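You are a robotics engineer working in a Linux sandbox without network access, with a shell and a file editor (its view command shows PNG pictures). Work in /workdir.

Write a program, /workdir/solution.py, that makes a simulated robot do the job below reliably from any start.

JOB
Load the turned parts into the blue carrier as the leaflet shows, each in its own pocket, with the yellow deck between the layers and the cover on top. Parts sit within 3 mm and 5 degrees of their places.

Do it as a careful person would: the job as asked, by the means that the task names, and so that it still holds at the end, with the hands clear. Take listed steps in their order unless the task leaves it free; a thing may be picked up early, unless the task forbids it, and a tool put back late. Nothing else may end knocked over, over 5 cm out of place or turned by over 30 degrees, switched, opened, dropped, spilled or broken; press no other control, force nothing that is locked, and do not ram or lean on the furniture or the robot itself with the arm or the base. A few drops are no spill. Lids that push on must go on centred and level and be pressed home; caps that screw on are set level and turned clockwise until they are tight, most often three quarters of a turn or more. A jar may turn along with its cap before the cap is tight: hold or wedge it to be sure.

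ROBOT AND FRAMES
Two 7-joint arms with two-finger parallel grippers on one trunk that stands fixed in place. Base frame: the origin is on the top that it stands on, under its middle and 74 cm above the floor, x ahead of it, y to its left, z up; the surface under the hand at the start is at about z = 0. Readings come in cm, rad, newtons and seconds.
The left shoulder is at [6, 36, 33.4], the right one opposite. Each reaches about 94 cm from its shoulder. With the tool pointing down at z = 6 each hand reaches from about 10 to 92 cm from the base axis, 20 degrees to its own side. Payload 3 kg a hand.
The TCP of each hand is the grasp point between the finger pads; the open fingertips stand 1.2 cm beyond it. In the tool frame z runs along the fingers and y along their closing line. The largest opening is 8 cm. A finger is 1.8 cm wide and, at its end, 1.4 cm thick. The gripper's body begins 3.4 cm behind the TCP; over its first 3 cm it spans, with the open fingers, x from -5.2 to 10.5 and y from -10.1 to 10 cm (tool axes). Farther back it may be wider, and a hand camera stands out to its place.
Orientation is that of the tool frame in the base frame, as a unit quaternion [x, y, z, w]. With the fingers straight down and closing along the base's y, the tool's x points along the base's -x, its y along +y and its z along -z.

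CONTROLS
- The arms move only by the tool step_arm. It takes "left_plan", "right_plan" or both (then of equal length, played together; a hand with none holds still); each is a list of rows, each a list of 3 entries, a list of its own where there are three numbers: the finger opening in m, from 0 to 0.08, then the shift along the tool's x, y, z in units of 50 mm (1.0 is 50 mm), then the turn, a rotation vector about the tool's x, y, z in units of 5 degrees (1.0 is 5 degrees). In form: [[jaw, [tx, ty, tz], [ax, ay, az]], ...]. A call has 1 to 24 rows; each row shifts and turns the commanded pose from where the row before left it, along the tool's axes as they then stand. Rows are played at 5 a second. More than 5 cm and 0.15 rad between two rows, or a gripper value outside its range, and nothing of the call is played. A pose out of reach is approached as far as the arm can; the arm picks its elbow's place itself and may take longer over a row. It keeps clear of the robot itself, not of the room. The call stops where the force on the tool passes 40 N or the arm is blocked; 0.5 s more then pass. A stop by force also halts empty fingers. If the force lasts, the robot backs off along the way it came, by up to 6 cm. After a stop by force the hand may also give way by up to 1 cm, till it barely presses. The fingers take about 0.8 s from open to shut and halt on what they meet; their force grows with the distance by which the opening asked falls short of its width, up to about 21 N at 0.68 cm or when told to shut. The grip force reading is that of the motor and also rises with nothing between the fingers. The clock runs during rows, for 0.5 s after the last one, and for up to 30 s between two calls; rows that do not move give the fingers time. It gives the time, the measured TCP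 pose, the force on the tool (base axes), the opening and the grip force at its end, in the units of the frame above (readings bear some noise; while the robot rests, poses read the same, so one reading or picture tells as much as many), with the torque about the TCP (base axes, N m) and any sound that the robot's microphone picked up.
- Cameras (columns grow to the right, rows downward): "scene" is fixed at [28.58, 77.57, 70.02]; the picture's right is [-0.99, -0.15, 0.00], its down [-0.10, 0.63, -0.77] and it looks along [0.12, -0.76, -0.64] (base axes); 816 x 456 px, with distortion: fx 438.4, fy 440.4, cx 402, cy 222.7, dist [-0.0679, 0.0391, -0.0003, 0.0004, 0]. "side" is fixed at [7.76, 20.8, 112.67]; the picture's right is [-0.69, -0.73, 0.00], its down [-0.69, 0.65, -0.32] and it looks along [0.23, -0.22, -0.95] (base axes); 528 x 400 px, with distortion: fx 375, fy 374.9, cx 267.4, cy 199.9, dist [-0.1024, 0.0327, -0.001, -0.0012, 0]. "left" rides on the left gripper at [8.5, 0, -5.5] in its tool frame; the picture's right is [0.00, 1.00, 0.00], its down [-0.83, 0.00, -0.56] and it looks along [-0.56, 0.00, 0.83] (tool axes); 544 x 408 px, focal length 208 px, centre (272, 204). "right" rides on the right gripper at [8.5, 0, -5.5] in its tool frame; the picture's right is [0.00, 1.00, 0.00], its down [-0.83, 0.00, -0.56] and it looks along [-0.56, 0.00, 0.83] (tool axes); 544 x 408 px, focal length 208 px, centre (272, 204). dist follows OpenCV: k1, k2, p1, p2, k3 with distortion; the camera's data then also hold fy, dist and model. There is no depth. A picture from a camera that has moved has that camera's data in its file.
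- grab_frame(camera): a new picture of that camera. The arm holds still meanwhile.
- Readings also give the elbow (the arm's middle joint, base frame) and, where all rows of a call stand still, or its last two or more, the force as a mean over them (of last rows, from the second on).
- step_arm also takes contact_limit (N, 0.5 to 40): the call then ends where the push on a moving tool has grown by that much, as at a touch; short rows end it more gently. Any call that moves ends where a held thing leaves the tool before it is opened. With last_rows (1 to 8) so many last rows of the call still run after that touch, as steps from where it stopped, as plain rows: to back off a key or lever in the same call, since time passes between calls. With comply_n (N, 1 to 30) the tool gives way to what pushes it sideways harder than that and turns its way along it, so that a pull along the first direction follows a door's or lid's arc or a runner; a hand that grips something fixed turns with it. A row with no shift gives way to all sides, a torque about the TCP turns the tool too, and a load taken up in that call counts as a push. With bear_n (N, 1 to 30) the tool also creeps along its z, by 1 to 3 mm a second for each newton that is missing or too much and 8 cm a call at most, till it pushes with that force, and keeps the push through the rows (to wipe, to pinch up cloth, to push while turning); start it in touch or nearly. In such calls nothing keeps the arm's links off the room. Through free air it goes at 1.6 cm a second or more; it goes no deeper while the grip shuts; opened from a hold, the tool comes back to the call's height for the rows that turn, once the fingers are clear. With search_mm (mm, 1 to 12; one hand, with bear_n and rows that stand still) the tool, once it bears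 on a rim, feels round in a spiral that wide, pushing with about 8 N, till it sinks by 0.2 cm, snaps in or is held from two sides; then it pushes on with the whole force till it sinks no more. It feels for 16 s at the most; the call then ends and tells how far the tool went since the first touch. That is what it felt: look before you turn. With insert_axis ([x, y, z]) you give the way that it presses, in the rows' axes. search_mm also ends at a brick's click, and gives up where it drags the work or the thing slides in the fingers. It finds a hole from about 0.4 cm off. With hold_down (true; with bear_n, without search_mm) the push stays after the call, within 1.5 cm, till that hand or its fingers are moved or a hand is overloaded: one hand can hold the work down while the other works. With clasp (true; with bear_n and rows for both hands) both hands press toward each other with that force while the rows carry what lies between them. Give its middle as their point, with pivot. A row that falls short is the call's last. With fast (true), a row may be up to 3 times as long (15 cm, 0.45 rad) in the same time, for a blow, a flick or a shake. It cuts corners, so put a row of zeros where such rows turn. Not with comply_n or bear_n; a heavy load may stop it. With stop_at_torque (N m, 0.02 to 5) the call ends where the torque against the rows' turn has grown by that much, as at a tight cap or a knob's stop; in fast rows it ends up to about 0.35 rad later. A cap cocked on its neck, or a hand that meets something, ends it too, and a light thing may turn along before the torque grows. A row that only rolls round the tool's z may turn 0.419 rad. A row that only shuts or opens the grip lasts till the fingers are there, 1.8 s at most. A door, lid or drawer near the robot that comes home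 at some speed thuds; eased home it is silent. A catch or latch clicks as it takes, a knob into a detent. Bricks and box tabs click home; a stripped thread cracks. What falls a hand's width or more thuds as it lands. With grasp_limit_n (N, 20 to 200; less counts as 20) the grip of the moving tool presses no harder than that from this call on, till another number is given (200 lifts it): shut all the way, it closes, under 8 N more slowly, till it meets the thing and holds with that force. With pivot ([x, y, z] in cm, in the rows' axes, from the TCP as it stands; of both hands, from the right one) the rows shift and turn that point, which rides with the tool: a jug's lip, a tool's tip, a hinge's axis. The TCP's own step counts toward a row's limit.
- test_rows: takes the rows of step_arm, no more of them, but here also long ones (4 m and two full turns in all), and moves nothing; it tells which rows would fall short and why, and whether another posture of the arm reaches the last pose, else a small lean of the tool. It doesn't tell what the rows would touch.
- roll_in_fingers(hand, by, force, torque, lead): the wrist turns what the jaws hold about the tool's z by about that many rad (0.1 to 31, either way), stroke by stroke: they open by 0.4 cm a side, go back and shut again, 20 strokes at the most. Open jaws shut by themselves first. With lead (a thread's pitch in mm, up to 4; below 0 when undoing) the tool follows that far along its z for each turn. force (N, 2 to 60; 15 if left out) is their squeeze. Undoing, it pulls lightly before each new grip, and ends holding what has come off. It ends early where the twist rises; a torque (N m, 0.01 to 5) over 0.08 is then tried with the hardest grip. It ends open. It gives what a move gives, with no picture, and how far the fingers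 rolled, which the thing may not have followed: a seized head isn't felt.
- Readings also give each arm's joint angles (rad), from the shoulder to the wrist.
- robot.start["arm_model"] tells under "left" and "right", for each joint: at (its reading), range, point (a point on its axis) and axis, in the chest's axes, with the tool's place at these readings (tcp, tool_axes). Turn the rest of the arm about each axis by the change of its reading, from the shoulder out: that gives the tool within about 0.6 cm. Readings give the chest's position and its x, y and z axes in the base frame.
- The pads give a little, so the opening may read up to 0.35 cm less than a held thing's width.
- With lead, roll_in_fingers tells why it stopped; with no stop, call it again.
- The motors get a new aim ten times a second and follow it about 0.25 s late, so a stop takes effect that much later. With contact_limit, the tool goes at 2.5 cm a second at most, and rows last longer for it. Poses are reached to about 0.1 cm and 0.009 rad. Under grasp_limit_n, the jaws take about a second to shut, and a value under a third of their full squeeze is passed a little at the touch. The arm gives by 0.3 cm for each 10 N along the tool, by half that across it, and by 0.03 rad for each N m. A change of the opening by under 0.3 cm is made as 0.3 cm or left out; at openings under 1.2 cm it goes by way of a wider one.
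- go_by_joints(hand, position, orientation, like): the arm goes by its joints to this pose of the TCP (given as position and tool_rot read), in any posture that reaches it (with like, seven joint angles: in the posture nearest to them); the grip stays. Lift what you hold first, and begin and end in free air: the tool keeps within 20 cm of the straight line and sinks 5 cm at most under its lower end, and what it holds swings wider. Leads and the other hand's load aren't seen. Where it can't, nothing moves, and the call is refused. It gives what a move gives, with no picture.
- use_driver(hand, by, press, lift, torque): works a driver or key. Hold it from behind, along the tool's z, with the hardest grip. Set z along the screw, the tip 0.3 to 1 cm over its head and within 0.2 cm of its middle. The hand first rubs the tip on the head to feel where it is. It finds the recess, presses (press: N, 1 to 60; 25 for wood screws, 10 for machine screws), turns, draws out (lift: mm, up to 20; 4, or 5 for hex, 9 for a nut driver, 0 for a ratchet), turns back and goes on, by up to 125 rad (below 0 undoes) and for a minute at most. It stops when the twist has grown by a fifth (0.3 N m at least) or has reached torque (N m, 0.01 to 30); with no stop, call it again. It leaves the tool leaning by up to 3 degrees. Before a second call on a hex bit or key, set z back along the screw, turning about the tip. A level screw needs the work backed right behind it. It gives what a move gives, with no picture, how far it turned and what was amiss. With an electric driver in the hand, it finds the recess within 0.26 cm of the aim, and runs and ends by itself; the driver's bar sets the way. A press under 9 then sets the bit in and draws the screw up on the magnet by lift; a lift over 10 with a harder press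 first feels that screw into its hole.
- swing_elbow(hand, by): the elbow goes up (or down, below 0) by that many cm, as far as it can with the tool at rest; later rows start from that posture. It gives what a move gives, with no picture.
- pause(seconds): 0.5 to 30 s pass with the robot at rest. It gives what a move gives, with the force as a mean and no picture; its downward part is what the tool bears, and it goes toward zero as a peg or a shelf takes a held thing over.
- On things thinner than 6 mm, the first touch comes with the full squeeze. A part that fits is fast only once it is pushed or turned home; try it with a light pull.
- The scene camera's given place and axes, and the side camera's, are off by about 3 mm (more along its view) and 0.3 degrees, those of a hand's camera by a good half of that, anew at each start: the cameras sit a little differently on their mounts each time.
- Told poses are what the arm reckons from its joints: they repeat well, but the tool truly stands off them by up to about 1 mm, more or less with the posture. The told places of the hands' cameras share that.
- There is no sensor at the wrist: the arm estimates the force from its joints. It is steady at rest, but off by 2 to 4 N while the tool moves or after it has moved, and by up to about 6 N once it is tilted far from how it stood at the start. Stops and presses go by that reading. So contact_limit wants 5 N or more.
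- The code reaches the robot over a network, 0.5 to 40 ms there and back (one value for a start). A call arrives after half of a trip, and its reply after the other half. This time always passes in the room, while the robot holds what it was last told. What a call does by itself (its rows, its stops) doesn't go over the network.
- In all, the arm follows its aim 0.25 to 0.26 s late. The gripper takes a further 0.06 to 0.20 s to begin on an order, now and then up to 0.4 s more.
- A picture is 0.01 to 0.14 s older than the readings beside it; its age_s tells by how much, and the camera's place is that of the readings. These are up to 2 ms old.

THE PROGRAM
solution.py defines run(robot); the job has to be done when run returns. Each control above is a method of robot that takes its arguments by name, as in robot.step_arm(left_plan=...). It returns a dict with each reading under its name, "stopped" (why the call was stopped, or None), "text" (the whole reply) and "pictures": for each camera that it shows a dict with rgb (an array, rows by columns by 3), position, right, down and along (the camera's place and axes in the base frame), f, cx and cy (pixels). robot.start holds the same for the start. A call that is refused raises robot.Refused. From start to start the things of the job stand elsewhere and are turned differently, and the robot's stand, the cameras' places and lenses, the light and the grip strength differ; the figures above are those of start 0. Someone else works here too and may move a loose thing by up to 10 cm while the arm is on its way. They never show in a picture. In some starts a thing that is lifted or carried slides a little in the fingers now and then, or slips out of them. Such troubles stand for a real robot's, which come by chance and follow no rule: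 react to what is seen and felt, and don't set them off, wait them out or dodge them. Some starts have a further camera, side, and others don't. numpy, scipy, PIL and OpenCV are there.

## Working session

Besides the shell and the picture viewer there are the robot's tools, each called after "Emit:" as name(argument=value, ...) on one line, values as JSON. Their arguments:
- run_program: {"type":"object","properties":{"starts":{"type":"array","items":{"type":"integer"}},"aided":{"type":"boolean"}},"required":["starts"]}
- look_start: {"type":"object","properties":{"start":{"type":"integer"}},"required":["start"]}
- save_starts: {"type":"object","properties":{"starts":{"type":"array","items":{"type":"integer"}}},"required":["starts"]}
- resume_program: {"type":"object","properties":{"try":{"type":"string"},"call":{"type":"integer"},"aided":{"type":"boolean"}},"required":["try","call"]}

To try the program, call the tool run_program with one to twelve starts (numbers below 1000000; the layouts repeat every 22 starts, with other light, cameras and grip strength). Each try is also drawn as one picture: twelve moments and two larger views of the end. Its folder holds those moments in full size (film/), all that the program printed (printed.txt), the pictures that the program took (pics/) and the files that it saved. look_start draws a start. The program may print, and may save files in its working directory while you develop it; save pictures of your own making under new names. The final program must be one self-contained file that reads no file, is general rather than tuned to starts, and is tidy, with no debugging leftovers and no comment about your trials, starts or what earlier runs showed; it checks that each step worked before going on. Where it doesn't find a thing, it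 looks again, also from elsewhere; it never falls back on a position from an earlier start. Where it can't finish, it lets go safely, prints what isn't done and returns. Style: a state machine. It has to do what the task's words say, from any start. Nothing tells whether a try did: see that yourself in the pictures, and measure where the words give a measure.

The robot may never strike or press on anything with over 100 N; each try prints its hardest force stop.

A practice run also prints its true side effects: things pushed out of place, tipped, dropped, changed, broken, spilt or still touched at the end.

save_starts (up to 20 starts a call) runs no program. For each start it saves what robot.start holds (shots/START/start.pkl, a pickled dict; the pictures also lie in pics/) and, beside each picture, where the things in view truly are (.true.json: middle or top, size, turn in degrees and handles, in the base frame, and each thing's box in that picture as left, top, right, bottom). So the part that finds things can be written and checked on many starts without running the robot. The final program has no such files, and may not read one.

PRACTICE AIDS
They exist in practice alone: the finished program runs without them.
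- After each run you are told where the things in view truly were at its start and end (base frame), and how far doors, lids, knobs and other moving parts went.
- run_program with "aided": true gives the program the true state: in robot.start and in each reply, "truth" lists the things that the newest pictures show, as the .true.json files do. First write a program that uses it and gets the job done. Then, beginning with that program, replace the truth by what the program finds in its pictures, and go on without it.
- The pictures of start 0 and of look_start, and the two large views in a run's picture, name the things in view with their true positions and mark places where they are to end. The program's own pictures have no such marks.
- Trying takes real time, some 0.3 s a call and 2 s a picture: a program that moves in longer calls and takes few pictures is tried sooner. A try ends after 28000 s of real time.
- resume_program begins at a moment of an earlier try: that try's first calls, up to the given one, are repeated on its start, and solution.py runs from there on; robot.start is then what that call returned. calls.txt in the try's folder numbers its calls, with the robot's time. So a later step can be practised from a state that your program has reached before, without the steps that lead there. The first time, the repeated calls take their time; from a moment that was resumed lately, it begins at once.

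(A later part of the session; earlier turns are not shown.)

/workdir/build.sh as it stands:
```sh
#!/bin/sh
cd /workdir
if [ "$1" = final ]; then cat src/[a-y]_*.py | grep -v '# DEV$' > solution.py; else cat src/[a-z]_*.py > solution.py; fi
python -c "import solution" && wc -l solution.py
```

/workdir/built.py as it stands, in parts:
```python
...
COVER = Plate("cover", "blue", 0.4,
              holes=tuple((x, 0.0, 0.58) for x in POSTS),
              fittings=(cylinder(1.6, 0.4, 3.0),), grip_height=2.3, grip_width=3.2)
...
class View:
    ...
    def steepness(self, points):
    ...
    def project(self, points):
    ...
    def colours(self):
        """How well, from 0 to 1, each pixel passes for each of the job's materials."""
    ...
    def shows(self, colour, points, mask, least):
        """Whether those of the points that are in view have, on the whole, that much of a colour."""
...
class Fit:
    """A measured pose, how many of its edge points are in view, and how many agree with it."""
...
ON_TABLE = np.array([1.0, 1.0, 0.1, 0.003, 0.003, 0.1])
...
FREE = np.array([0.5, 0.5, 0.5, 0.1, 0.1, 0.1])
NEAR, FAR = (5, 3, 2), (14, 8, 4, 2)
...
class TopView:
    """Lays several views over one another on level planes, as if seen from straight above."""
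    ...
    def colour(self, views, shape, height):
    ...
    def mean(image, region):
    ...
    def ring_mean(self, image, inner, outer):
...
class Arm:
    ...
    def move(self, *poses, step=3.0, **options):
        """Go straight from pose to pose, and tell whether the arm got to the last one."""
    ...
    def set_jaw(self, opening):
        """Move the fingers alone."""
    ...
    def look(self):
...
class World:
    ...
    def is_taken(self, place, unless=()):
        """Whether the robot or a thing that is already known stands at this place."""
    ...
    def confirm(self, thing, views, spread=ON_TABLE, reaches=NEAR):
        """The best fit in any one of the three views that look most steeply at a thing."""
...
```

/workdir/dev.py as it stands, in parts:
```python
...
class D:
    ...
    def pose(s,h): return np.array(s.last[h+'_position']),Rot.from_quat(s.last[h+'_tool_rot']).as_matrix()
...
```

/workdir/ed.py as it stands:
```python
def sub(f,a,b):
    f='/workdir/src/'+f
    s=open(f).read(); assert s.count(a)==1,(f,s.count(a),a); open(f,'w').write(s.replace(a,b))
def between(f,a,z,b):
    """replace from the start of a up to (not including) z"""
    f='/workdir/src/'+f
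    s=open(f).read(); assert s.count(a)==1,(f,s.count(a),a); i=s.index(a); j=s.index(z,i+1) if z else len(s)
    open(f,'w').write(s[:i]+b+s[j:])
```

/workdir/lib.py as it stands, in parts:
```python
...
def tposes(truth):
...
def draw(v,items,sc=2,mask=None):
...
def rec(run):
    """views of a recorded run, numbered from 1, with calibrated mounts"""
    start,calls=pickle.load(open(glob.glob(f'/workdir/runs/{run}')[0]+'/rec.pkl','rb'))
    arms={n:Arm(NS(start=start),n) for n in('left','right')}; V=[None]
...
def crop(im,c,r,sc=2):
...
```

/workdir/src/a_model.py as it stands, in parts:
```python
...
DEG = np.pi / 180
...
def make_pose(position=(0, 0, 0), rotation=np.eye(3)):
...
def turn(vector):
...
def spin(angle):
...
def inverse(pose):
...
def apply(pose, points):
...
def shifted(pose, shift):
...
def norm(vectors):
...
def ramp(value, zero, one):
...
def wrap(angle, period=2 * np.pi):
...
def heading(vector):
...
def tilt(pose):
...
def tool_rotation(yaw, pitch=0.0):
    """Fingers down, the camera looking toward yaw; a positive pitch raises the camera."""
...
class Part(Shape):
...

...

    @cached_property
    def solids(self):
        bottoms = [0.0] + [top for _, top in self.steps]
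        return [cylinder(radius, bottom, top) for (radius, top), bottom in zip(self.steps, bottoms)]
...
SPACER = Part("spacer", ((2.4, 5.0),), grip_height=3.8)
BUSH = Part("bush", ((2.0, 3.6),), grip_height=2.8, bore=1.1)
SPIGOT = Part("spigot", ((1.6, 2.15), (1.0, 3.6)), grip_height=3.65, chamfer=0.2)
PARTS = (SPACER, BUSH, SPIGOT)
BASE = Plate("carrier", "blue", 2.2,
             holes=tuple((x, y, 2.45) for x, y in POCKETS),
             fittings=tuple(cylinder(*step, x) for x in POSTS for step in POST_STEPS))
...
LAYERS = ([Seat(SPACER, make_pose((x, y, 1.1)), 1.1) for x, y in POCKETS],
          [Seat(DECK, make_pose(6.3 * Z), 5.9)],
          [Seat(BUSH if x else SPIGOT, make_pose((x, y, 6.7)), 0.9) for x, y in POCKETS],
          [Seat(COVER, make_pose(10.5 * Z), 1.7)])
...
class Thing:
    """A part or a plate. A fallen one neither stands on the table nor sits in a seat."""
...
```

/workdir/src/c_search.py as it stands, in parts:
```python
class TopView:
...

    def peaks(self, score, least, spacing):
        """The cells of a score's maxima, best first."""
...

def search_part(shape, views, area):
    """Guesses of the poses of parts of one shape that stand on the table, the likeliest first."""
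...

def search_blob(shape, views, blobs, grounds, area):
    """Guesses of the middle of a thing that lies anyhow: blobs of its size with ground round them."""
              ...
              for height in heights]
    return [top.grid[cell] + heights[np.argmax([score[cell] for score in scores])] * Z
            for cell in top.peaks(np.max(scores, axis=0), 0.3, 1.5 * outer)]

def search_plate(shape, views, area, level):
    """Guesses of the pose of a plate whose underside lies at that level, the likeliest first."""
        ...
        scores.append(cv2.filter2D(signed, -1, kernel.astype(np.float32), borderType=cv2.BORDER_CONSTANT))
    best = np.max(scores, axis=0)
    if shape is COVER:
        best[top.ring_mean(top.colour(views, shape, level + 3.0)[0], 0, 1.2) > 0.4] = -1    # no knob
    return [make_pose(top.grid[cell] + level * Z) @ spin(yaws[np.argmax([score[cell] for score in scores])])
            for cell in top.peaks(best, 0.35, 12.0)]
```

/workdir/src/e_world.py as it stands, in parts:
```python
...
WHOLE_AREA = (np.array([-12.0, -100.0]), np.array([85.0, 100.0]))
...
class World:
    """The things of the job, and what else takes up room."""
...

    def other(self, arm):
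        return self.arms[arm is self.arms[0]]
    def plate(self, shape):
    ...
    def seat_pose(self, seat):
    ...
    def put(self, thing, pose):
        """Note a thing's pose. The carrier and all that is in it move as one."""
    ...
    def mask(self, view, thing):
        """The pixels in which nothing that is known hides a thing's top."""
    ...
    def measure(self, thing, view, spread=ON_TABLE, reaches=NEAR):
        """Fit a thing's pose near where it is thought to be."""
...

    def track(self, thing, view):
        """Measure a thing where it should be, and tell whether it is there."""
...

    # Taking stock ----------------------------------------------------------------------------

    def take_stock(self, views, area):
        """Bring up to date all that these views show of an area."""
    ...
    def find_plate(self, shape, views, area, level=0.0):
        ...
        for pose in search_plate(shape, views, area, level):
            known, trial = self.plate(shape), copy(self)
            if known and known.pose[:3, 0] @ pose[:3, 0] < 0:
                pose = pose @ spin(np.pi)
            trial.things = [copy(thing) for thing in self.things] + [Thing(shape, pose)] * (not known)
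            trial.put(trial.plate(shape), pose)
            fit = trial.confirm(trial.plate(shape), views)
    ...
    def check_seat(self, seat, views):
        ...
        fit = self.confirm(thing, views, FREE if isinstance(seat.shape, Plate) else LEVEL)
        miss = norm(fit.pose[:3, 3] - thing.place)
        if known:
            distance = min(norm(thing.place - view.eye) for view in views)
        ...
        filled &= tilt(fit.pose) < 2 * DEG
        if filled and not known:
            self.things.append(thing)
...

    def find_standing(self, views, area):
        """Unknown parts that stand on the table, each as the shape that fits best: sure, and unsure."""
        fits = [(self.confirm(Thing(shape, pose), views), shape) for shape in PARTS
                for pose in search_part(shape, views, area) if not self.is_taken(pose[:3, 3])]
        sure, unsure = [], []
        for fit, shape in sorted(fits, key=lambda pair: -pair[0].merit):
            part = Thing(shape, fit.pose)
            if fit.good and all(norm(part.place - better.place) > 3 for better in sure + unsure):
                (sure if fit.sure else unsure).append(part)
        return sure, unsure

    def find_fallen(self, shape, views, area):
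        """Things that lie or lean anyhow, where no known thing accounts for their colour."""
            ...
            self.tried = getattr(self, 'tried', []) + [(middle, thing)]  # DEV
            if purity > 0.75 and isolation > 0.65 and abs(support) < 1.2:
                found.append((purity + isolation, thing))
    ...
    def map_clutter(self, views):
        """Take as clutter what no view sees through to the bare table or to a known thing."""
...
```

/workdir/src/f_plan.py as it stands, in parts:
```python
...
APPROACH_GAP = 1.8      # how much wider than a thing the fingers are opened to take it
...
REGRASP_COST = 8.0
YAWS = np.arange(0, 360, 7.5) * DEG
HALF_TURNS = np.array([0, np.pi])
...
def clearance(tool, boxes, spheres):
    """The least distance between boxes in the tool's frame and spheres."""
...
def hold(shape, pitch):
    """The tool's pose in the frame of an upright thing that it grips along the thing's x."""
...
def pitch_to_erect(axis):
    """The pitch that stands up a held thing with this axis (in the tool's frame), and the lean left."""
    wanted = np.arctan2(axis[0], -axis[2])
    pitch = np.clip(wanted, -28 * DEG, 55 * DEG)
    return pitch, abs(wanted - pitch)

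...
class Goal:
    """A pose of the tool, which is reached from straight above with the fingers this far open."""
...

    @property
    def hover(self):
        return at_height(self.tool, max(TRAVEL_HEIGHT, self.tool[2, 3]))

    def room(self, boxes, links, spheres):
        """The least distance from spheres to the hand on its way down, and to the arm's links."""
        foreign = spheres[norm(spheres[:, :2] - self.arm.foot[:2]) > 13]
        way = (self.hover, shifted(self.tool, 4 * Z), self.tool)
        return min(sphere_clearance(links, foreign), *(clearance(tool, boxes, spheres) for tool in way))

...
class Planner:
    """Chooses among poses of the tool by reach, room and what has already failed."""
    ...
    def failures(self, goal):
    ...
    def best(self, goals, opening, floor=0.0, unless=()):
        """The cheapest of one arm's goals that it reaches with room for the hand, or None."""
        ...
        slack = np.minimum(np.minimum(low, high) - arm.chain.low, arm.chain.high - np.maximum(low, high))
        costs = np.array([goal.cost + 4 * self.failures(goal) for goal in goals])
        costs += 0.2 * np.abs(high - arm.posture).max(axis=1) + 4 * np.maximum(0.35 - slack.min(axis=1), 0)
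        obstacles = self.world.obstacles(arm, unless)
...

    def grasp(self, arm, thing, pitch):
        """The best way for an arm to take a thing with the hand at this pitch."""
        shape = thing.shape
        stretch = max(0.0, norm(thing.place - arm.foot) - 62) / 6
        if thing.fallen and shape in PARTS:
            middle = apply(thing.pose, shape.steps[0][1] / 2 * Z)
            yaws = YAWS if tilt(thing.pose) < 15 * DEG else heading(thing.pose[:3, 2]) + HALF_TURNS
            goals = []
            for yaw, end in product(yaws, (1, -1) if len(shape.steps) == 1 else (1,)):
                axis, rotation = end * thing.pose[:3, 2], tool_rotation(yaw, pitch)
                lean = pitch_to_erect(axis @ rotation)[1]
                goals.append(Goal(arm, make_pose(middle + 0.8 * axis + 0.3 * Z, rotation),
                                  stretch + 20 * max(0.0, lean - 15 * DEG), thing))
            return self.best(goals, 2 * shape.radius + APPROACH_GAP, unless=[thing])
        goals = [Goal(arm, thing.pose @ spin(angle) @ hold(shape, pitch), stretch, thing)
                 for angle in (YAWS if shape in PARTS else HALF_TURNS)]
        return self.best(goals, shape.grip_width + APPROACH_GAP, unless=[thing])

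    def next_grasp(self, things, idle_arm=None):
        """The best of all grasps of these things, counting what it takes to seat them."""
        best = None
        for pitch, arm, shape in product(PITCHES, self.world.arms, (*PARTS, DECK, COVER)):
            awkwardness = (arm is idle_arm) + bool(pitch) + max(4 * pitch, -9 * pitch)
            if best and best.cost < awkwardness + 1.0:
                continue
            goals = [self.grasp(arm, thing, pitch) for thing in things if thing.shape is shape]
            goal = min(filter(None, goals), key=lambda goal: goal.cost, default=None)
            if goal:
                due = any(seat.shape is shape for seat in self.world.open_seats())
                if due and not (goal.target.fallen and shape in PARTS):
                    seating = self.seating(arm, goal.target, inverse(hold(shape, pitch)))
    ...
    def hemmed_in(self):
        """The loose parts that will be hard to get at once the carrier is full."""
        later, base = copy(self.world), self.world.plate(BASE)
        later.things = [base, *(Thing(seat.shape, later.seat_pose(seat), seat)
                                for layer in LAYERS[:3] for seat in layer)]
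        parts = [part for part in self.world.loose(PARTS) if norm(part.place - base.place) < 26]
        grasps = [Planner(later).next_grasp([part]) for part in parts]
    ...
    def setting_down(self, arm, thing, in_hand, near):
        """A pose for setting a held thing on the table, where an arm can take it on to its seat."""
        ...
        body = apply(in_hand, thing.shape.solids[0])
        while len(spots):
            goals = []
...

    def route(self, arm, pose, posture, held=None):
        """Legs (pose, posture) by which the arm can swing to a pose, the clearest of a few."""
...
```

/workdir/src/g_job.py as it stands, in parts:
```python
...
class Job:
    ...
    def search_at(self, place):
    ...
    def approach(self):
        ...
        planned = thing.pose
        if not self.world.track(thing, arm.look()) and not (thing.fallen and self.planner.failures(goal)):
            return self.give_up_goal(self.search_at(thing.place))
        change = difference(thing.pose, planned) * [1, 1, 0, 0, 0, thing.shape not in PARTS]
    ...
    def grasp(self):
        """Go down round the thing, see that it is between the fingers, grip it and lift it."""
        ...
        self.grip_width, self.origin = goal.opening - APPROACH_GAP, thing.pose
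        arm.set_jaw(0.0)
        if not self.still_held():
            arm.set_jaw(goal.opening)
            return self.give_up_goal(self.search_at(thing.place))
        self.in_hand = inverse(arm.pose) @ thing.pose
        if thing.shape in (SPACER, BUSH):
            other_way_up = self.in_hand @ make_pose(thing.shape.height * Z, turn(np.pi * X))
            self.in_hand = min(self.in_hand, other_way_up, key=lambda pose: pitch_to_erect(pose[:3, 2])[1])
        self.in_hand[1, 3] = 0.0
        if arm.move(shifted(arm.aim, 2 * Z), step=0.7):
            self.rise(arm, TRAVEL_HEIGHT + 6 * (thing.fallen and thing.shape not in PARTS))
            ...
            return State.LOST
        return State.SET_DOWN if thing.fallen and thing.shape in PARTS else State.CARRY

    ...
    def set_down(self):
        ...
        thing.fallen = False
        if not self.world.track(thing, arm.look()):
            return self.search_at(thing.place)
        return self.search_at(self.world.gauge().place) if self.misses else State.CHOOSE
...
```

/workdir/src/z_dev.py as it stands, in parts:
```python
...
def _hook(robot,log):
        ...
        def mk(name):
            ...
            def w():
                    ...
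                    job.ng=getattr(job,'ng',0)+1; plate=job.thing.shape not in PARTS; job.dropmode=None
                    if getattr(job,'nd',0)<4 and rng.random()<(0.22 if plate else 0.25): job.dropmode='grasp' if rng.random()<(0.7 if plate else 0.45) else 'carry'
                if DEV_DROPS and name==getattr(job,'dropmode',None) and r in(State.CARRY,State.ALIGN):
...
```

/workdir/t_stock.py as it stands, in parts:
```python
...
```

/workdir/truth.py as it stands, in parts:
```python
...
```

```bash
cd /workdir && export OMP_NUM_THREADS=1 OPENBLAS_NUM_THREADS=1 && python tl.py 016_start147 0 700 1800; python tl.py 016_start146 250 700 1500; cat t_why.py
```

```text
== 016_start147 SURVEY@4#0:15 >lspa0 rel >lspa0 rel >rspa0 rel >rspa-12 rel >rspa20 rel >rspa20 rel CHECK@270#38:15 >rdec-0 rel CHECK@313#46:15 >rbus-0 rel >rspi-0 
  DROP spigot [20.94 11.69 19.04] LOST SEARCH@374#56:15 >lbus0 rel >lspi20 badGR badGR SEARCH@453#68:15 >rbus12 rel >rspi12 badGR badGR SEARCH@533#80:15 >rspi20 badGR badGR SEARCH@574#87:15 >rspi-12 badGR badGR SEARCH@613#94:15 >lspi20 badGR badGR SEARCH@665#101:15 >lspi0 badGR
== 016_start146 rel >lspa12 rel >rspa-12 
  DROP spacer [12.05 20.92 19.04] LOST SEARCH@330#44:14 SURVEY@336#46 {spacer [9.52 6.15 2.15] [-0.48 0.85 0.19] te [-0.1 0.08 0.23] tilt 90} SEARCH@369#54 {spacer [7.13 10.28 2.75] [0.52 -0.85 -0.05] te [0.02 -0.05 0.23] tilt 90} >lspa35 set >lspa-0 
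  DROP spacer [31.94 6.67 19.01] LOST SEARCH@452#63 {spacer [30.42 4.93 2.31] [-0.04 0.12 0.99] te [0.11 -0.28 -0.01] tilt 0} >lspa-0 set >lspa-0 rel badRE SEARCH@538#74 {spacer [7.55 10.35 2.93] [0.43 -0.9 -0.08] te [0.22 -0.1 0.33] tilt 90} >lbus0 set >lspi-0 set >lspi-0 set SURVEY@650#86 {spacer [7.14 10.33 3.12] [0.49 -0.85 -0.17] te [-0.02 -0.01 0.3] tilt 90} SEARCH@684#94 {spacer [9.73 6.02 2.89] [-0.51 0.86 -0.03] te [0.05 -0.03 0.42] tilt 90}
from lib import *
def why(W,th,pitches=PITCHES):
    for arm in W.arms:
        for pitch in pitches:
            tools=[th.pose@spin(a)@hold(th.shape,pitch) for a in YAWS]; hov=[at_height(t,19) for t in tools]
            lo,ok=arm.chain.solve(tools); hi,ok2=arm.chain.solve(hov,lo); other=W.other(arm)
            groups={'fixed':W.fixed,'ofoot':FOOT_SPHERES+[*other.foot,1.8],'olinks':other.parked_links+[0,0,0,2.8]}
            for t in W.things:
                if t is not th: groups[t.shape.name+str(t.place[:2].round())]=as_spheres(np.concatenate(t.solids))
            boxes=[*HAND_BOXES,*finger_boxes(th.shape.grip_width+APPROACH_GAP)]; R=[]
            for i in np.nonzero(ok&ok2)[0]:
                L=np.r_[arm.chain.links(lo[i]),arm.chain.links(hi[i])]
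                g=[(min(clearance(t,boxes,S) for t in(tools[i],shifted(tools[i],4*Z),hov[i])),'hand-'+k) for k,S in groups.items()]+[(sphere_clearance(L,S[norm(S[:,:2]-arm.foot[:2])>13]),'link-'+k) for k,S in groups.items()]
                g.sort(); R.append((round(g[0][0],2),g[0][1],round(wrap(heading(tools[i][:3,1])-np.pi/2)/DEG),round(g[1][0],2),g[1][1]))
            print(arm.name,round(pitch/DEG),ok.sum(),(ok&ok2).sum(),*[' '.join(map(str,r)) for r in sorted(R)[::-1][:2]],sep=' | ')
if __name__=='__main__':
    V,arms,calls=rec(sys.argv[1]); W=World(arms); W.take_stock(V[1:9],WHOLE_AREA)
    th=min(W.things,key=lambda t:norm(t.place[:2]-np.array(sys.argv[2:4],float))); W.things=[t for t in W.things if t is th or t.shape not in PARTS]; why(W,th)
```

```bash
cd /workdir && export OMP_NUM_THREADS=1 OPENBLAS_NUM_THREADS=1 && python - <<'E'
from ed import *
between('e_world.py','        miss = norm(fit.pose[:3, 3] - thing.place)\n','        if filled and not known','''        miss = min(norm(each.pose[:3, 3] - thing.place) for each in (fit, fit.second or fit))
        distance = min((norm(thing.place - view.eye) for view in views), default=0.0)
        filled = fit.sure and miss < 0.1 + 0.017 * distance and tilt(fit.pose) < 2 * DEG
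''')
sub('e_world.py','purity > 0.75 and isolation > 0.65','purity > 0.55 and purity + isolation > 1.5')
between('e_world.py','    def track(self','    # Taking stock','''    def track(self, thing, view, lenient=True):
        """Measure a thing where it should be, and tell whether it is there."""
        if thing.lies:
            points, normals, _ = thing.shape.skin
            top = apply(thing.pose, points[normals @ thing.pose[2, :3] > 0.7])
            return lenient or view.shows(thing.shape.colour, top, self.mask(view, thing), 0.7)
        for reaches in (NEAR, FAR):
            fit = self.measure(thing, view, FREE if thing.fallen else ON_TABLE, reaches)
            if fit.sure or (fit.good and lenient):
                self.put(thing, fit.pose)
                return True
        return False

''')
sub('a_model.py','''    @property
    def place(self):
        return self.pose[:3, 3]
''','''    @property
    def lies(self):
        """Whether it is a fallen part, which has to be stood up before it can be seated."""
        return self.fallen and self.shape in PARTS

    @property
    def place(self):
        return self.pose[:3, 3]
''')
sub('a_model.py','''    @cached_property
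    def solids(self):
        bottoms''','''    @property
    def upturn(self):
        """What turns the part's pose end for end."""
        return make_pose(self.height * Z, turn(np.pi * X))

    @cached_property
    def solids(self):
        bottoms''')
sub('e_world.py','''    def other(self, arm):''','''    def imagine(self, things):
        """The same room with copies of these things in it, for trying something out."""
        world = copy(self)
        world.things = [copy(thing) for thing in things]
        return world

    def other(self, arm):''')
sub('e_world.py','''            known, trial = self.plate(shape), copy(self)
''','''            known = self.plate(shape)
''')
sub('e_world.py','''            trial.things = [copy(thing) for thing in self.things] + [Thing(shape, pose)] * (not known)
''','''            trial = self.imagine(self.things if known else [*self.things, Thing(shape, pose)])
''')
between('f_plan.py','        later, base = copy(self.world)','        parts = [part for part in self.world.loose','''        base = self.world.plate(BASE)
        later = self.world.imagine([base, *(Thing(seat.shape, self.world.seat_pose(seat), seat)
                                            for layer in LAYERS[:3] for seat in layer)])
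''')
between('f_plan.py','    wanted = np.arctan2(axis[0], -axis[2])','    return pitch, abs','''    wanted = 15 * DEG + wrap(np.arctan2(axis[0], -axis[2]) - 15 * DEG)
    pitch = np.clip(wanted, -28 * DEG, 55 * DEG)
''')
between('f_plan.py','    def grasp(self, arm','    def next_grasp','''    def grasp(self, arm, thing, pitch):
        """The best way for an arm to take a thing by its top, with the hand at this pitch."""
        goals = [Goal(arm, thing.pose @ spin(angle) @ hold(thing.shape, pitch), target=thing)
                 for angle in (YAWS if thing.shape in PARTS else HALF_TURNS)]
        return self.best(goals, thing.shape.grip_width + APPROACH_GAP, unless=[thing])

    def grasp_lying(self, arm, part, pitch):
        """The same for a fallen part: across its wall, to stand it up, or else by its ends."""
        shape, direction = part.shape, heading(part.pose[:3, 2])
        middle = apply(part.pose, shape.steps[0][1] / 2 * Z) + 0.3 * Z
        yaws = YAWS if np.sin(tilt(part.pose)) < 0.25 else direction + HALF_TURNS
        by_wall = []
        for yaw, end in product(yaws, (1,) if shape is SPIGOT else (1, -1)):
            axis, rotation = end * part.pose[:3, 2], tool_rotation(yaw, pitch)
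            lean = pitch_to_erect(axis @ rotation)[1]
            by_wall.append(Goal(arm, make_pose(middle + 0.8 * axis, rotation),
                                10 * ramp(lean, 15 * DEG, 45 * DEG) + lean, part))
        by_ends = [Goal(arm, make_pose(part.middle + 0.3 * Z, tool_rotation(yaw, pitch)), 14.0, part)
                   for yaw in direction + np.pi / 2 + HALF_TURNS if np.sin(tilt(part.pose)) > 0.95]
        return (self.best(by_wall, 2 * shape.radius + APPROACH_GAP, unless=[part])
                or self.best(by_ends, shape.height + APPROACH_GAP, unless=[part]))

''')
sub('f_plan.py','''            goals = [self.grasp(arm, thing, pitch) for thing in things if thing.shape is shape]
''','''            goals = [(self.grasp_lying if thing.lies else self.grasp)(arm, thing, pitch)
                     for thing in things if thing.shape is shape]
''')
sub('f_plan.py','if due and not (goal.target.fallen and shape in PARTS):','if due and not goal.target.lies:')
sub('f_plan.py','''        costs = np.array([goal.cost + 4 * self.failures(goal) for goal in goals])
''','''        costs = np.array([goal.cost + goal.stretch + 4 * self.failures(goal) for goal in goals])
''')
sub('f_plan.py','''    def room(self, boxes''','''    @property
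    def stretch(self):
        return max(0.0, norm(self.tool[:2, 3] - self.arm.foot[:2]) - 62) / 6

    def room(self, boxes''')
between('f_plan.py','        while len(spots):','    def route','''        later = Planner(self.world.imagine(other for other in self.world.things if other is not thing))
        makeshift = None
        while len(spots):
            goals = []
            for yaw in heading(near[:3, 1]) + YAWS:
                rotation = tool_rotation(yaw, pitch)
                points = body @ rotation.T
                tool = make_pose(spots[0] - [*points.mean(axis=0)[:2], points[:, 2].min()], rotation)
                if clearance(tool @ in_hand, [thing.shape.box], others) > 0.5:
                    goals.append(Goal(arm, tool))
            goal = self.best(goals, min(arm.width + APPROACH_GAP, 8.0), unless=[thing])
            if goal and thing.shape not in PARTS:
                return goal
            onward = goal and later.next_grasp([Thing(thing.shape, make_pose(spots[0]))])
            if onward and onward.cost < REGRASP_COST:
                return goal
            makeshift = makeshift or goal
            spots = spots[norm(spots - spots[0]) > 8]
        return makeshift

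''')
sub('g_job.py','''        if not self.world.track(thing, arm.look()) and not (thing.fallen and self.planner.failures(goal)):
''','''        if not self.world.track(thing, arm.look(), lenient=self.planner.failures(goal) > 0):
''')
sub('g_job.py','''        if not self.world.track(thing, arm.look()):
            return self.search_at(thing.place)''','''        if not self.world.track(thing, arm.look(), lenient=False):
            return self.search_at(thing.place)''')
sub('g_job.py','''        arm.set_jaw(0.0)
''','''        arm.set_jaw(0.0)
        if thing.shape is SPIGOT and not thing.fallen and abs(arm.width - 2 * SPIGOT.radius) < 0.3:
            thing.pose, thing.fallen, self.grip_width = thing.pose @ SPIGOT.upturn, True, 2 * SPIGOT.radius
''')
between('g_job.py','            other_way_up = self.in_hand','        if arm.move(shifted(arm.aim, 2 * Z)','''            self.in_hand = min(self.in_hand, self.in_hand @ thing.shape.upturn,
                               key=lambda pose: pitch_to_erect(pose[:3, 2])[1])
        self.in_hand[1, 3] -= apply(self.in_hand, thing.shape.middle)[1]
''')
sub('g_job.py','State.SET_DOWN if thing.fallen and thing.shape in PARTS else','State.SET_DOWN if thing.lies else')
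E
./build.sh; cat > t_plan.py <<'E'
"""t_plan.py run:pic : grasp and set-down plan for the fallen things"""
from t_rec import *
for a in sys.argv[1:]:
    V,arms,calls=rec(a.split(':')[0]); W0=World(arms); W0.take_stock(V[1:9],WHOLE_AREA); W0.map_clutter(V[1:9])
    for tag,W,vs,area in cases(a):
        W.clutter,W.open_table=W0.clutter,W0.open_table; W.take_stock(vs,area); P=Planner(W)
        for th in [t for t in W.things if t.fallen]:
            t0=time.time(); g=P.next_grasp([th]); s=f'{tag} {th.shape.name} {th.middle.round(1)} t{tilt(th.pose)/DEG:.0f}: '
            if g:
                ih=inverse(g.tool)@th.pose
                if th.shape in(SPACER,BUSH): ih=min(ih,ih@th.shape.upturn,key=lambda p:pitch_to_erect(p[:3,2])[1])
                g.arm.width=g.opening-APPROACH_GAP; d=P.setting_down(g.arm,th,ih,th.pose)
                s+=f'{g.arm.name} pitch {np.arcsin(g.tool[2,0])/DEG:.0f} open {g.opening:.1f} cost {g.cost:.1f} gap {g.gap:.1f} lean {pitch_to_erect(ih[:3,2])[1]/DEG:.0f} -> '+(f'{d.tool[:3,3].round(1)}' if d else 'NO SPOT')
            print(s,'%.0fs'%(time.time()-t0))
E
python t_plan.py 016_start146:74,94 016_start137:39 016_start138:73 & python t_plan.py 016_start133:108 016_start142:75,91 016_start144:79 016_start150:75,92; wait
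```

```text
1872 solution.py
146 se#74 spacer [8.8 8.1 3. ] t92: right pitch -20 open 6.8 cost 19.2 gap 1.7 lean 0 -> [ 7.5 15.5  2.8] 3s
146 se#94 spacer [8.4 8.1 2.9] t92: right pitch 45 open 6.8 cost 18.6 gap 2.7 lean 0 -> [10.5 14.   2.8] 1s
137 se#39 spacer [34.5 -2.7  4.4] t75: right pitch 12 open 6.6 cost 15.3 gap 0.4 lean 32 -> [ 38.8 -53.4   4.3] 1s
138 se#73 spacer [26.6 20.7  4.9] t5: right pitch 20 open 6.6 cost 4.4 gap 1.1 lean 0 -> [12.  17.   3.6] 2s
133 se#108 spigot [35.4 10.   8.4] t85:  1s
142 se#75 bush [27.3 -2.8  8.8] t24: left pitch -0 open 5.8 cost 2.1 gap 1.0 lean 0 -> [43.6 15.6  2.9] 0s
142 ch#91 bush [27.2 -2.7  8.5] t18: left pitch -0 open 5.8 cost 3.2 gap 0.8 lean 0 -> [34.6 16.9  2.9] 1s
144 se#79 bush [27.4  2.8  8.7] t20: right pitch -0 open 5.8 cost 2.4 gap 0.9 lean 0 -> [ 33.1 -14.6   2.9] 1s
150 se#75 bush [34.9 11.1  9.3] t1: left pitch -0 open 5.8 cost 1.2 gap 1.5 lean 0 -> [28.5 -7.   2.9] 1s
150 se#92 bush [34.8 11.2  9.5] t4: left pitch -0 open 5.8 cost 1.0 gap 1.7 lean 0 -> [28.5 -7.   3. ] 1s
```

```bash
cd /workdir && export OMP_NUM_THREADS=1 OPENBLAS_NUM_THREADS=1 && python - <<'E'
from ed import *
between('f_plan.py','        middle = apply(part.pose, shape.steps[0][1] / 2 * Z) + 0.3 * Z','        return (self.best(by_wall','''        middle = apply(part.pose, shape.steps[0][1] / 2 * Z)
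        yaws = YAWS if np.sin(tilt(part.pose)) < 0.25 else direction + HALF_TURNS
        by_wall, by_ends = [], []
        for yaw, rise, end in product(yaws, (0.3, 0.8), (1,) if shape is SPIGOT else (1, -1)):
            axis, rotation = end * part.pose[:3, 2], tool_rotation(yaw, pitch)
            lean = pitch_to_erect(axis @ rotation)[1]
            by_wall.append(Goal(arm, make_pose(middle + 0.8 * axis + rise * Z, rotation),
                                6 * rise + 10 * ramp(lean, 15 * DEG, 45 * DEG) + lean, part))
            if np.sin(tilt(part.pose)) > 0.95:
                tool = make_pose(part.middle + rise * Z, tool_rotation(yaw + np.pi / 2, pitch))
                by_ends.append(Goal(arm, tool, 6 * rise + 14, part))
''')
E
python t_plan.py 016_start146:74,94 016_start137:39  016_start132:22 & python t_plan.py 016_start133:108,138,31,40 016_start136:59 016_start139:28; wait
```

```text
146 se#74 spacer [8.8 8.1 3. ] t92: right pitch -20 open 6.8 cost 21.0 gap 1.7 lean 0 -> [ 7.5 15.5  2.8] 4s
146 se#94 spacer [8.4 8.1 2.9] t92: right pitch 45 open 6.8 cost 20.4 gap 2.7 lean 0 -> [10.5 14.   2.8] 2s
137 se#39 spacer [34.5 -2.7  4.4] t75: right pitch 12 open 6.6 cost 17.1 gap 0.4 lean 32 -> [ 38.8 -53.4   4.3] 2s
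132 se#22 spacer [ 34.8 -10.9   4.1] t75: left pitch -0 open 6.6 cost 5.6 gap 1.2 lean 20 -> [15.  -2.5  4.1] 1s
133 se#31 spacer [27.6 17.4  4.3] t36: right pitch -0 open 6.6 cost 4.1 gap 1.0 lean 0 -> [12.2 14.   3.5] 1s
133 se#40 spacer [26.6  1.9  4.3] t72: right pitch -0 open 6.8 cost 20.4 gap 0.6 lean 0 -> [12.  14.   3.3] 3s
133 se#40 spacer [27.  17.5  3.6] t22: right pitch -0 open 6.6 cost 4.1 gap 1.2 lean 0 -> [12.1 13.9  3.6] 1s
133 se#108 spigot [35.4 10.   8.4] t85: right pitch -0 open 5.0 cost 16.9 gap 0.4 lean 30 -> [ 31.7 -13.2   2.9] 2s
133 ch#138 spigot [35.3  9.9  8.3] t83: right pitch -0 open 5.0 cost 15.9 gap 0.4 lean 28 -> [ 31.7 -13.2   2.8] 2s
136 se#59 bush [18.5 -8.9  2.1] t85: left pitch 45 open 5.4 cost 34.3 gap -0.6 lean 0 -> [ 12.  -13.    2.5] 2s
139 se#28 spacer [ 25.6 -26.    2.6] t100: left pitch -20 open 6.6 cost 11.4 gap 1.6 lean 25 -> [ 12.  -14.5   4.1] 1s
```

```bash
cd /workdir && export OMP_NUM_THREADS=1 OPENBLAS_NUM_THREADS=1 && python - <<'E'
from ed import *
sub('z_dev.py',"if getattr(job,'nd',0)<4 and rng.random()<(0.22 if plate else 0.25): job.dropmode='grasp' if rng.random()<(0.7 if plate else 0.45) else 'carry'",
"if (getattr(job,'np_',0)<1 if plate else getattr(job,'nd',0)<3) and rng.random()<(0.25 if plate else 0.17): job.np_=getattr(job,'np_',0)+plate; job.dropmode='grasp' if rng.random()<(0.7 if plate else 0.45) else 'carry'")
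E
./build.sh; (timeout 500 python mock.py 1 2>&1 | tail -5) & python t_stock.py 015_start110 015_start115 015_start12{0,1,2,3,4,5}; wait
```

```text
1873 solution.py
     down [ 40. -38.] r y50 p35 c0.1 g10.6/26.9
   bush[ 40. -38.] r y50 p-0 c0.9 g13.8/33.8
     seat bush [-7.2 -4. ] r y67 p-0 c0.8 g1.7/34.4
   cover[48. -5.] r y-180 p-0 c0.5 g4.8/3.6
     seat cover [0. 0.] r y-180 p-0 c3.2 g1.7/33.8
015_start110 15 maxerr 0.27 3.7s [ 43.443 -10.028  22.   ]
015_start115 15 maxerr 0.25 3.4s [ 43.594 -10.07   22.   ]
015_start120 15 maxerr 0.24 3.3s [43.518 -9.951 22.   ]
015_start121 15 maxerr 33.13 13.0s [ 31.644 -19.895  22.   ]
015_start122 15 maxerr 0.42 3.4s [43.477  4.113 22.   ]
015_start123 15 maxerr 0.85 14.1s [43.488 16.004 22.   ]
015_start124 15 maxerr 0.18 3.6s [43.499  4.021 22.   ]
015_start125 15 maxerr 0.21 3.5s [ 43.56  -10.015  22.   ]
```

```bash
cd /workdir && export OMP_NUM_THREADS=1 OPENBLAS_NUM_THREADS=1 && cat > t_stock.py <<'E'
from lib import *
from multiprocessing import Pool
def one(r):
    V,arms,calls=rec(r); W=World(arms); t=time.time(); W.take_stock(V[1:9],WHOLE_AREA)
    T=tposes({(t['name'],tuple(t['centre'])):t for v in V[1:9] for t in v.truth}.values()); out=[]
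    for th in W.things:
        e=min([norm(p[:3,3]-th.place) for s,p in T if s is th.shape],default=0)
        if e>.6 or th.fallen: out.append(f'{th.shape.name}{th.middle.round(1)} err {e:.1f} {getattr(th,"note","")}')
    for s,p in T:
        if min([norm(p[:3,3]-th.place) for th in W.things if s is th.shape and not th.fallen],default=9)>.6:
            th=Thing(s,p); W2=W.imagine(t for t in W.things if norm(t.place-th.place)>3)
            out.append(f'missed {s.name}{p[:3,3]} '+' '.join('[%.2f %d/%d]'%(v.steepness(th.place),(f:=W2.measure(th,v)).count,f.shown) for v in V[1:9] if v.steepness(th.place)>.55))
    return r,len(W.things),out
if __name__=='__main__':
    A=[f.split('/')[-1] for a in sys.argv[1:] for f in sorted(glob.glob('/workdir/runs/'+a))]; n=0
    with Pool(2) as P:
        for r,k,out in P.imap(one,A):
            n+=1
            if out or k!=15: print(r,k,*out,sep=' | ')
    print(n,'runs')
E
python t_stock.py '01[3456]_*'; python cr.py 015_start121:1-8:31,0,0 >/dev/null
```

```text
015_start121 | 15 | bush[  9.1 -55.6   1.8] err 24.0  | spigot[19.8  8.7  3. ] err 33.1 p 0.79 iso 0.87 sup 1.1 49:10.8/0.76 48:11.5/0.79 48:11.4/0.80 | missed bush[20.1  8.6  0. ] [0.99 48/48] [0.85 20/20] [0.71 0/0] [0.62 0/0] [0.94 47/48] [0.76 48/48] [0.60 0/0] | missed spigot[  8.4 -55.4   0. ] [0.55 0/0] [0.62 0/0] [0.60 0/0] [0.70 0/0] [0.91 34/38]
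015_start123 | 15 | spigot[19.8 10.1  1.7] err 0.8 p 1.00 iso 0.89 sup 0.2 18:11.9/1.00 20:11.9/1.00 90:10.5/0.94 | missed spigot[19.9 10.1  0. ] [0.99 48/48] [0.85 16/16] [0.72 0/0] [0.63 0/0] [0.93 35/35] [0.75 66/68] [0.59 0/0]
42 runs
```

```bash
cd /workdir && export OMP_NUM_THREADS=1 OPENBLAS_NUM_THREADS=1 && cat > t_one.py <<'E'
from lib import *
ims=[]
for a in sys.argv[1:]:
    r,p=a.split(':'); p=np.array(eval(p)+(0,),float)
    V,arms,calls=rec(r); W=World(arms); vs=V[1:9]; W.take_stock(vs,WHOLE_AREA); W.things=[t for t in W.things if t.shape not in PARTS]
    for sh in PARTS:
        top=TopView((p[:2]-6,p[:2]+6),.2); radius,h=sh.steps[0]; grey,seen=top.colour(vs,sh,h)
        face = top.ring_mean(grey, sh.bore and sh.bore + 0.2, radius - 0.2); around = top.ring_mean(grey + 0.4 * (1 - seen), radius + 0.3, radius + 0.9)
        s=face-around; c=np.unravel_index(s.argmax(),s.shape); f=W.confirm(Thing(sh,make_pose(top.grid[c])),vs)
        print(r,sh.name,top.grid[c],'%.2f %.2f'%(face[c],around[c]),W.is_taken(top.grid[c]),f.count,f.shown,f.second and (f.second.count,f.second.shown))
    for v in sorted(vs,key=lambda v:-v.steepness(p))[:3]:
        im=draw(v,[],3); ims.append(crop(im,np.clip(v.project(p+2*Z),0,500),60,3)); im[...,2]=np.maximum(im[...,2],cv2.resize(v.colours['grey'],None,fx=3,fy=3)*255); ims.append(crop(im,np.clip(v.project(p+2*Z),0,500),60,3))
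cv2.imwrite('tmp/a.png',np.vstack([np.hstack([i if i.shape==(120,120,3) else np.zeros((120,120,3),np.uint8) for i in ims[i:i+6]]) for i in range(0,len(ims),6)]))
E
python t_one.py 015_start121:20.1,8.6 015_start121:8.4,-55.4 015_start123:19.9,10.1
```

```text
015_start121 spacer [20.3  8.4  0. ] 0.77 0.01 False 48 48 (0, 48)
015_start121 bush [20.1  8.6  0. ] 1.00 0.00 False 48 48 (47, 48)
015_start121 spigot [19.7  8.   0. ] 0.81 0.38 False 28 48 (0, 35)
015_start121 spacer [  9.6 -56.2   0. ] 0.53 -0.00 False 22 48 None
015_start121 bush [  9.2 -55.8   0. ] 0.64 0.00 False 48 48 None
015_start121 spigot [  8.6 -55.6   0. ] 1.00 0.00 False 32 38 None
015_start123 spacer [20.5  9.3  0. ] 0.59 0.01 False 19 48 (12, 48)
015_start123 bush [20.1  9.7  0. ] 0.74 0.01 False 48 48 (0, 48)
015_start123 spigot [19.9  9.9  0. ] 1.00 0.02 False 48 48 (35, 35)
```

View /workdir/tmp/a.png

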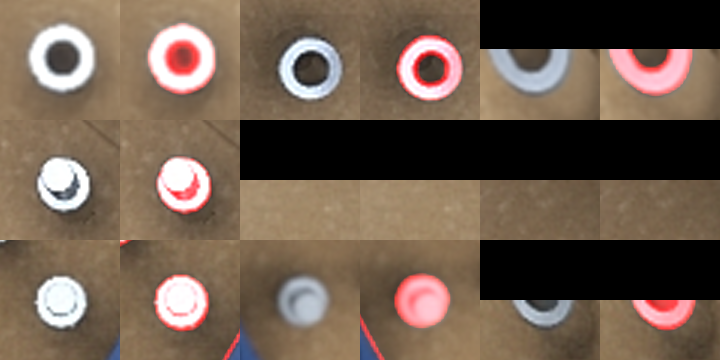

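```bash
cd /workdir && export OMP_NUM_THREADS=1 OPENBLAS_NUM_THREADS=1 && cat > t_rank.py <<'E'
from lib import *
from multiprocessing import Pool
def one(r):
    V,arms,calls=rec(r); W=World(arms); vs=V[1:9]
    T=tposes({(t['name'],tuple(t['centre'])):t for v in vs for t in v.truth}.values()); out=[]
    W.things=[Thing(s,p) for s,p in T if s not in PARTS]
    for s,P in T:
        if s not in PARTS: continue
        p=P[:3,3]; row=[]
        for sh in PARTS:
            top=TopView((p[:2]-6,p[:2]+6),.2); radius,h=sh.steps[0]; grey,seen=top.colour(vs,sh,h)
            sc = top.ring_mean(grey, sh.bore and sh.bore + 0.2, radius - 0.2)-top.ring_mean(grey + 0.4 * (1 - seen), radius + 0.3, radius + 0.9)
            sc[norm(top.grid-p)>2.5]=-1
            c=np.unravel_index(sc.argmax(),sc.shape); f=W.confirm(Thing(sh,make_pose(top.grid[c])),vs)
            row.append((sc[c],f.share,(f.second or f).share,f.good,f.sure))
        out.append((r,PARTS.index(s),p,np.array(row,float)))
    return out
if __name__=='__main__':
    A=[f.split('/')[-2] for a in sys.argv[1:] for f in sorted(glob.glob('/workdir/runs/'+a+'/rec.pkl'))]
    with Pool(2) as P: R=[x for o in P.map(one,A) for x in o]
    pickle.dump(R,open('tmp/rank.pkl','wb'))
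    print(len(R),'true not sure',[(r,k,p[:2],row[k].round(2)) for r,k,p,row in R if not row[k,4]])
    print('true score min',np.sort([row[k,0] for r,k,p,row in R])[:8])
    for name,fn in dict(score=lambda w:w[:,0],half=lambda w:w[:,0]+(w[:,1]+w[:,2])/4,full=lambda w:w[:,0]+(w[:,1]+w[:,2])/2).items():
        M=[]
        for r,k,p,row in R:
            v=fn(row)-9*((row[:,3]==0)|(row[:,0]<.55)); M.append((round(v[k]-np.delete(v,k).max(),2),r[-3:],k))
        print(name,sorted(M)[:8])
E
python t_rank.py '01[23456]_*'
```

```text
504 true not sure []
true score min [0.689 0.776 0.907 0.907 0.924 0.944 0.945 0.952]
score [(np.float64(0.24), '121', 1), (np.float64(0.24), '123', 2), (np.float64(0.24), '135', 2), (np.float64(0.25), '115', 1), (np.float64(0.26), '115', 1), (np.float64(0.26), '121', 0), (np.float64(0.31), '126', 1), (np.float64(0.32), '108', 1)]
half [(np.float64(0.28), '121', 2), (np.float64(0.37), '135', 2), (np.float64(0.49), '115', 1), (np.float64(0.49), '121', 0), (np.float64(0.49), '121', 1), (np.float64(0.49), '123', 2), (np.float64(0.5), '115', 1), (np.float64(0.56), '126', 1)]
full [(np.float64(0.2), '121', 2), (np.float64(0.5), '135', 2), (np.float64(0.73), '115', 1), (np.float64(0.73), '121', 0), (np.float64(0.73), '121', 1), (np.float64(0.74), '115', 1), (np.float64(0.74), '123', 2), (np.float64(0.8), '136', 2)]
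```

```bash
cd /workdir && export OMP_NUM_THREADS=1 OPENBLAS_NUM_THREADS=1 && python - <<'E'
from ed import *
between('c_search.py','def search_part(','def search_blob','''def search_parts(views, area):
    """Guesses of the parts that stand on the table, each as the shape whose top fits best."""
    top, scores = TopView(area, 0.2), []
    for shape in PARTS:
        radius, height = shape.steps[0]
        grey, seen = top.colour(views, shape, height)
        face = top.ring_mean(grey, shape.bore and shape.bore + 0.2, radius - 0.2)
        scores.append(face - top.ring_mean(grey + 0.4 * (1 - seen), radius + 0.3, radius + 0.9))
    return [Thing(PARTS[index], make_pose(place)) for place, index in top.peaks(scores, 0.55, 3.0)]


''')
between('c_search.py','    def peaks(','def search_parts','''    def peaks(self, scores, least, spacing):
        """The places of the maxima in a stack of scores, best first, and the index of the score."""
        best, indices = np.max(scores, axis=0), np.argmax(scores, axis=0)
        while best.max() > least:
            cell = np.unravel_index(best.argmax(), best.shape)
            yield self.grid[cell], indices[cell]
            best[norm(self.grid - self.grid[cell]) < spacing] = -1


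''')
between('c_search.py','    return [top.grid[cell] + heights','def search_plate','''    return [place + heights[index] * Z for place, index in top.peaks(scores, 0.3, 1.5 * outer)]


''')
between('c_search.py','    best = np.max(scores, axis=0)\n    if shape is COVER',None,'''    if shape is COVER:
        scores *= top.ring_mean(top.colour(views, shape, level + 3.0)[0], 0, 1.2) < 0.4    # the knob
    return [make_pose(place + level * Z) @ spin(yaws[index])
            for place, index in top.peaks(scores, 0.35, 12.0)]
''')
sub('c_search.py','''        scores *= top.ring_mean(top.colour(views, shape, level + 3.0)[0], 0, 1.2) < 0.4    # the knob
''','''        has_knob = top.ring_mean(top.colour(views, shape, level + 3.0)[0], 0, 1.2) < 0.4
        scores = np.multiply(scores, has_knob)
''')
between('e_world.py','    def find_standing','    def find_fallen','''    def find_standing(self, views, area):
        """The unknown parts that stand on the table: those that surely do, and those that may."""
        sure, unsure = [], []
        for part in search_parts(views, area):
            fit = Fit(part.pose) if self.is_taken(part.place) else self.confirm(part, views)
            if fit.good:
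                (sure if fit.sure else unsure).append(Thing(part.shape, fit.pose))
        return sure, unsure

''')
E
./build.sh; python t_stock.py '01[3456]_*'; python t_rec.py '016_*' 2>&1 | grep '!' | cut -c1-200
```

```text
1871 solution.py
42 runs
133 se#118 15 !spigot[36.1, 10.1, 8.5]t81 fallen->seat
142 su#94 15 !bush[27.5, -2.8, 9.1]t26 fallen->seat
142 su#105 15 !bush[27.5, -2.8, 9.1]t26 fallen->seat
142 su#116 15 !bush[27.5, -2.8, 9.1]t26 fallen->seat
142 su#127 15 !bush[27.5, -2.8, 9.1]t26 fallen->seat
146 se#63 15 !spacer[8.4, 8.2, 2.4]t90 fallen->stand; ok spacer t0/3 d0.1 p 1.00 iso 0.97 sup 0.2 3:58.6/1.00 4:58.1/1.00 85:54.3/0.87
147 se#56 15 !spigot[19.6, 2.6, 1.8]t180 fallen->stand
147 se#68 15 !spigot[19.6, 2.6, 1.8]t180 fallen->stand
147 se#87 15 !spigot[19.5, 2.4, 1.8]t180 fallen->stand
147 se#101 15 !spigot[19.6, 2.5, 1.8]t180 fallen->stand
147 se#115 15 !spigot[19.6, 2.5, 1.8]t180 fallen->stand
147 se#122 15 !spigot[19.6, 2.5, 1.8]t180 fallen->stand
150 se#16 15 !spacer[46.2, 19.5, 2.9]t170 fallen->stand
150 se#105 14 !bush[34.8, 11.0, 9.5]t0 fallen->none
```

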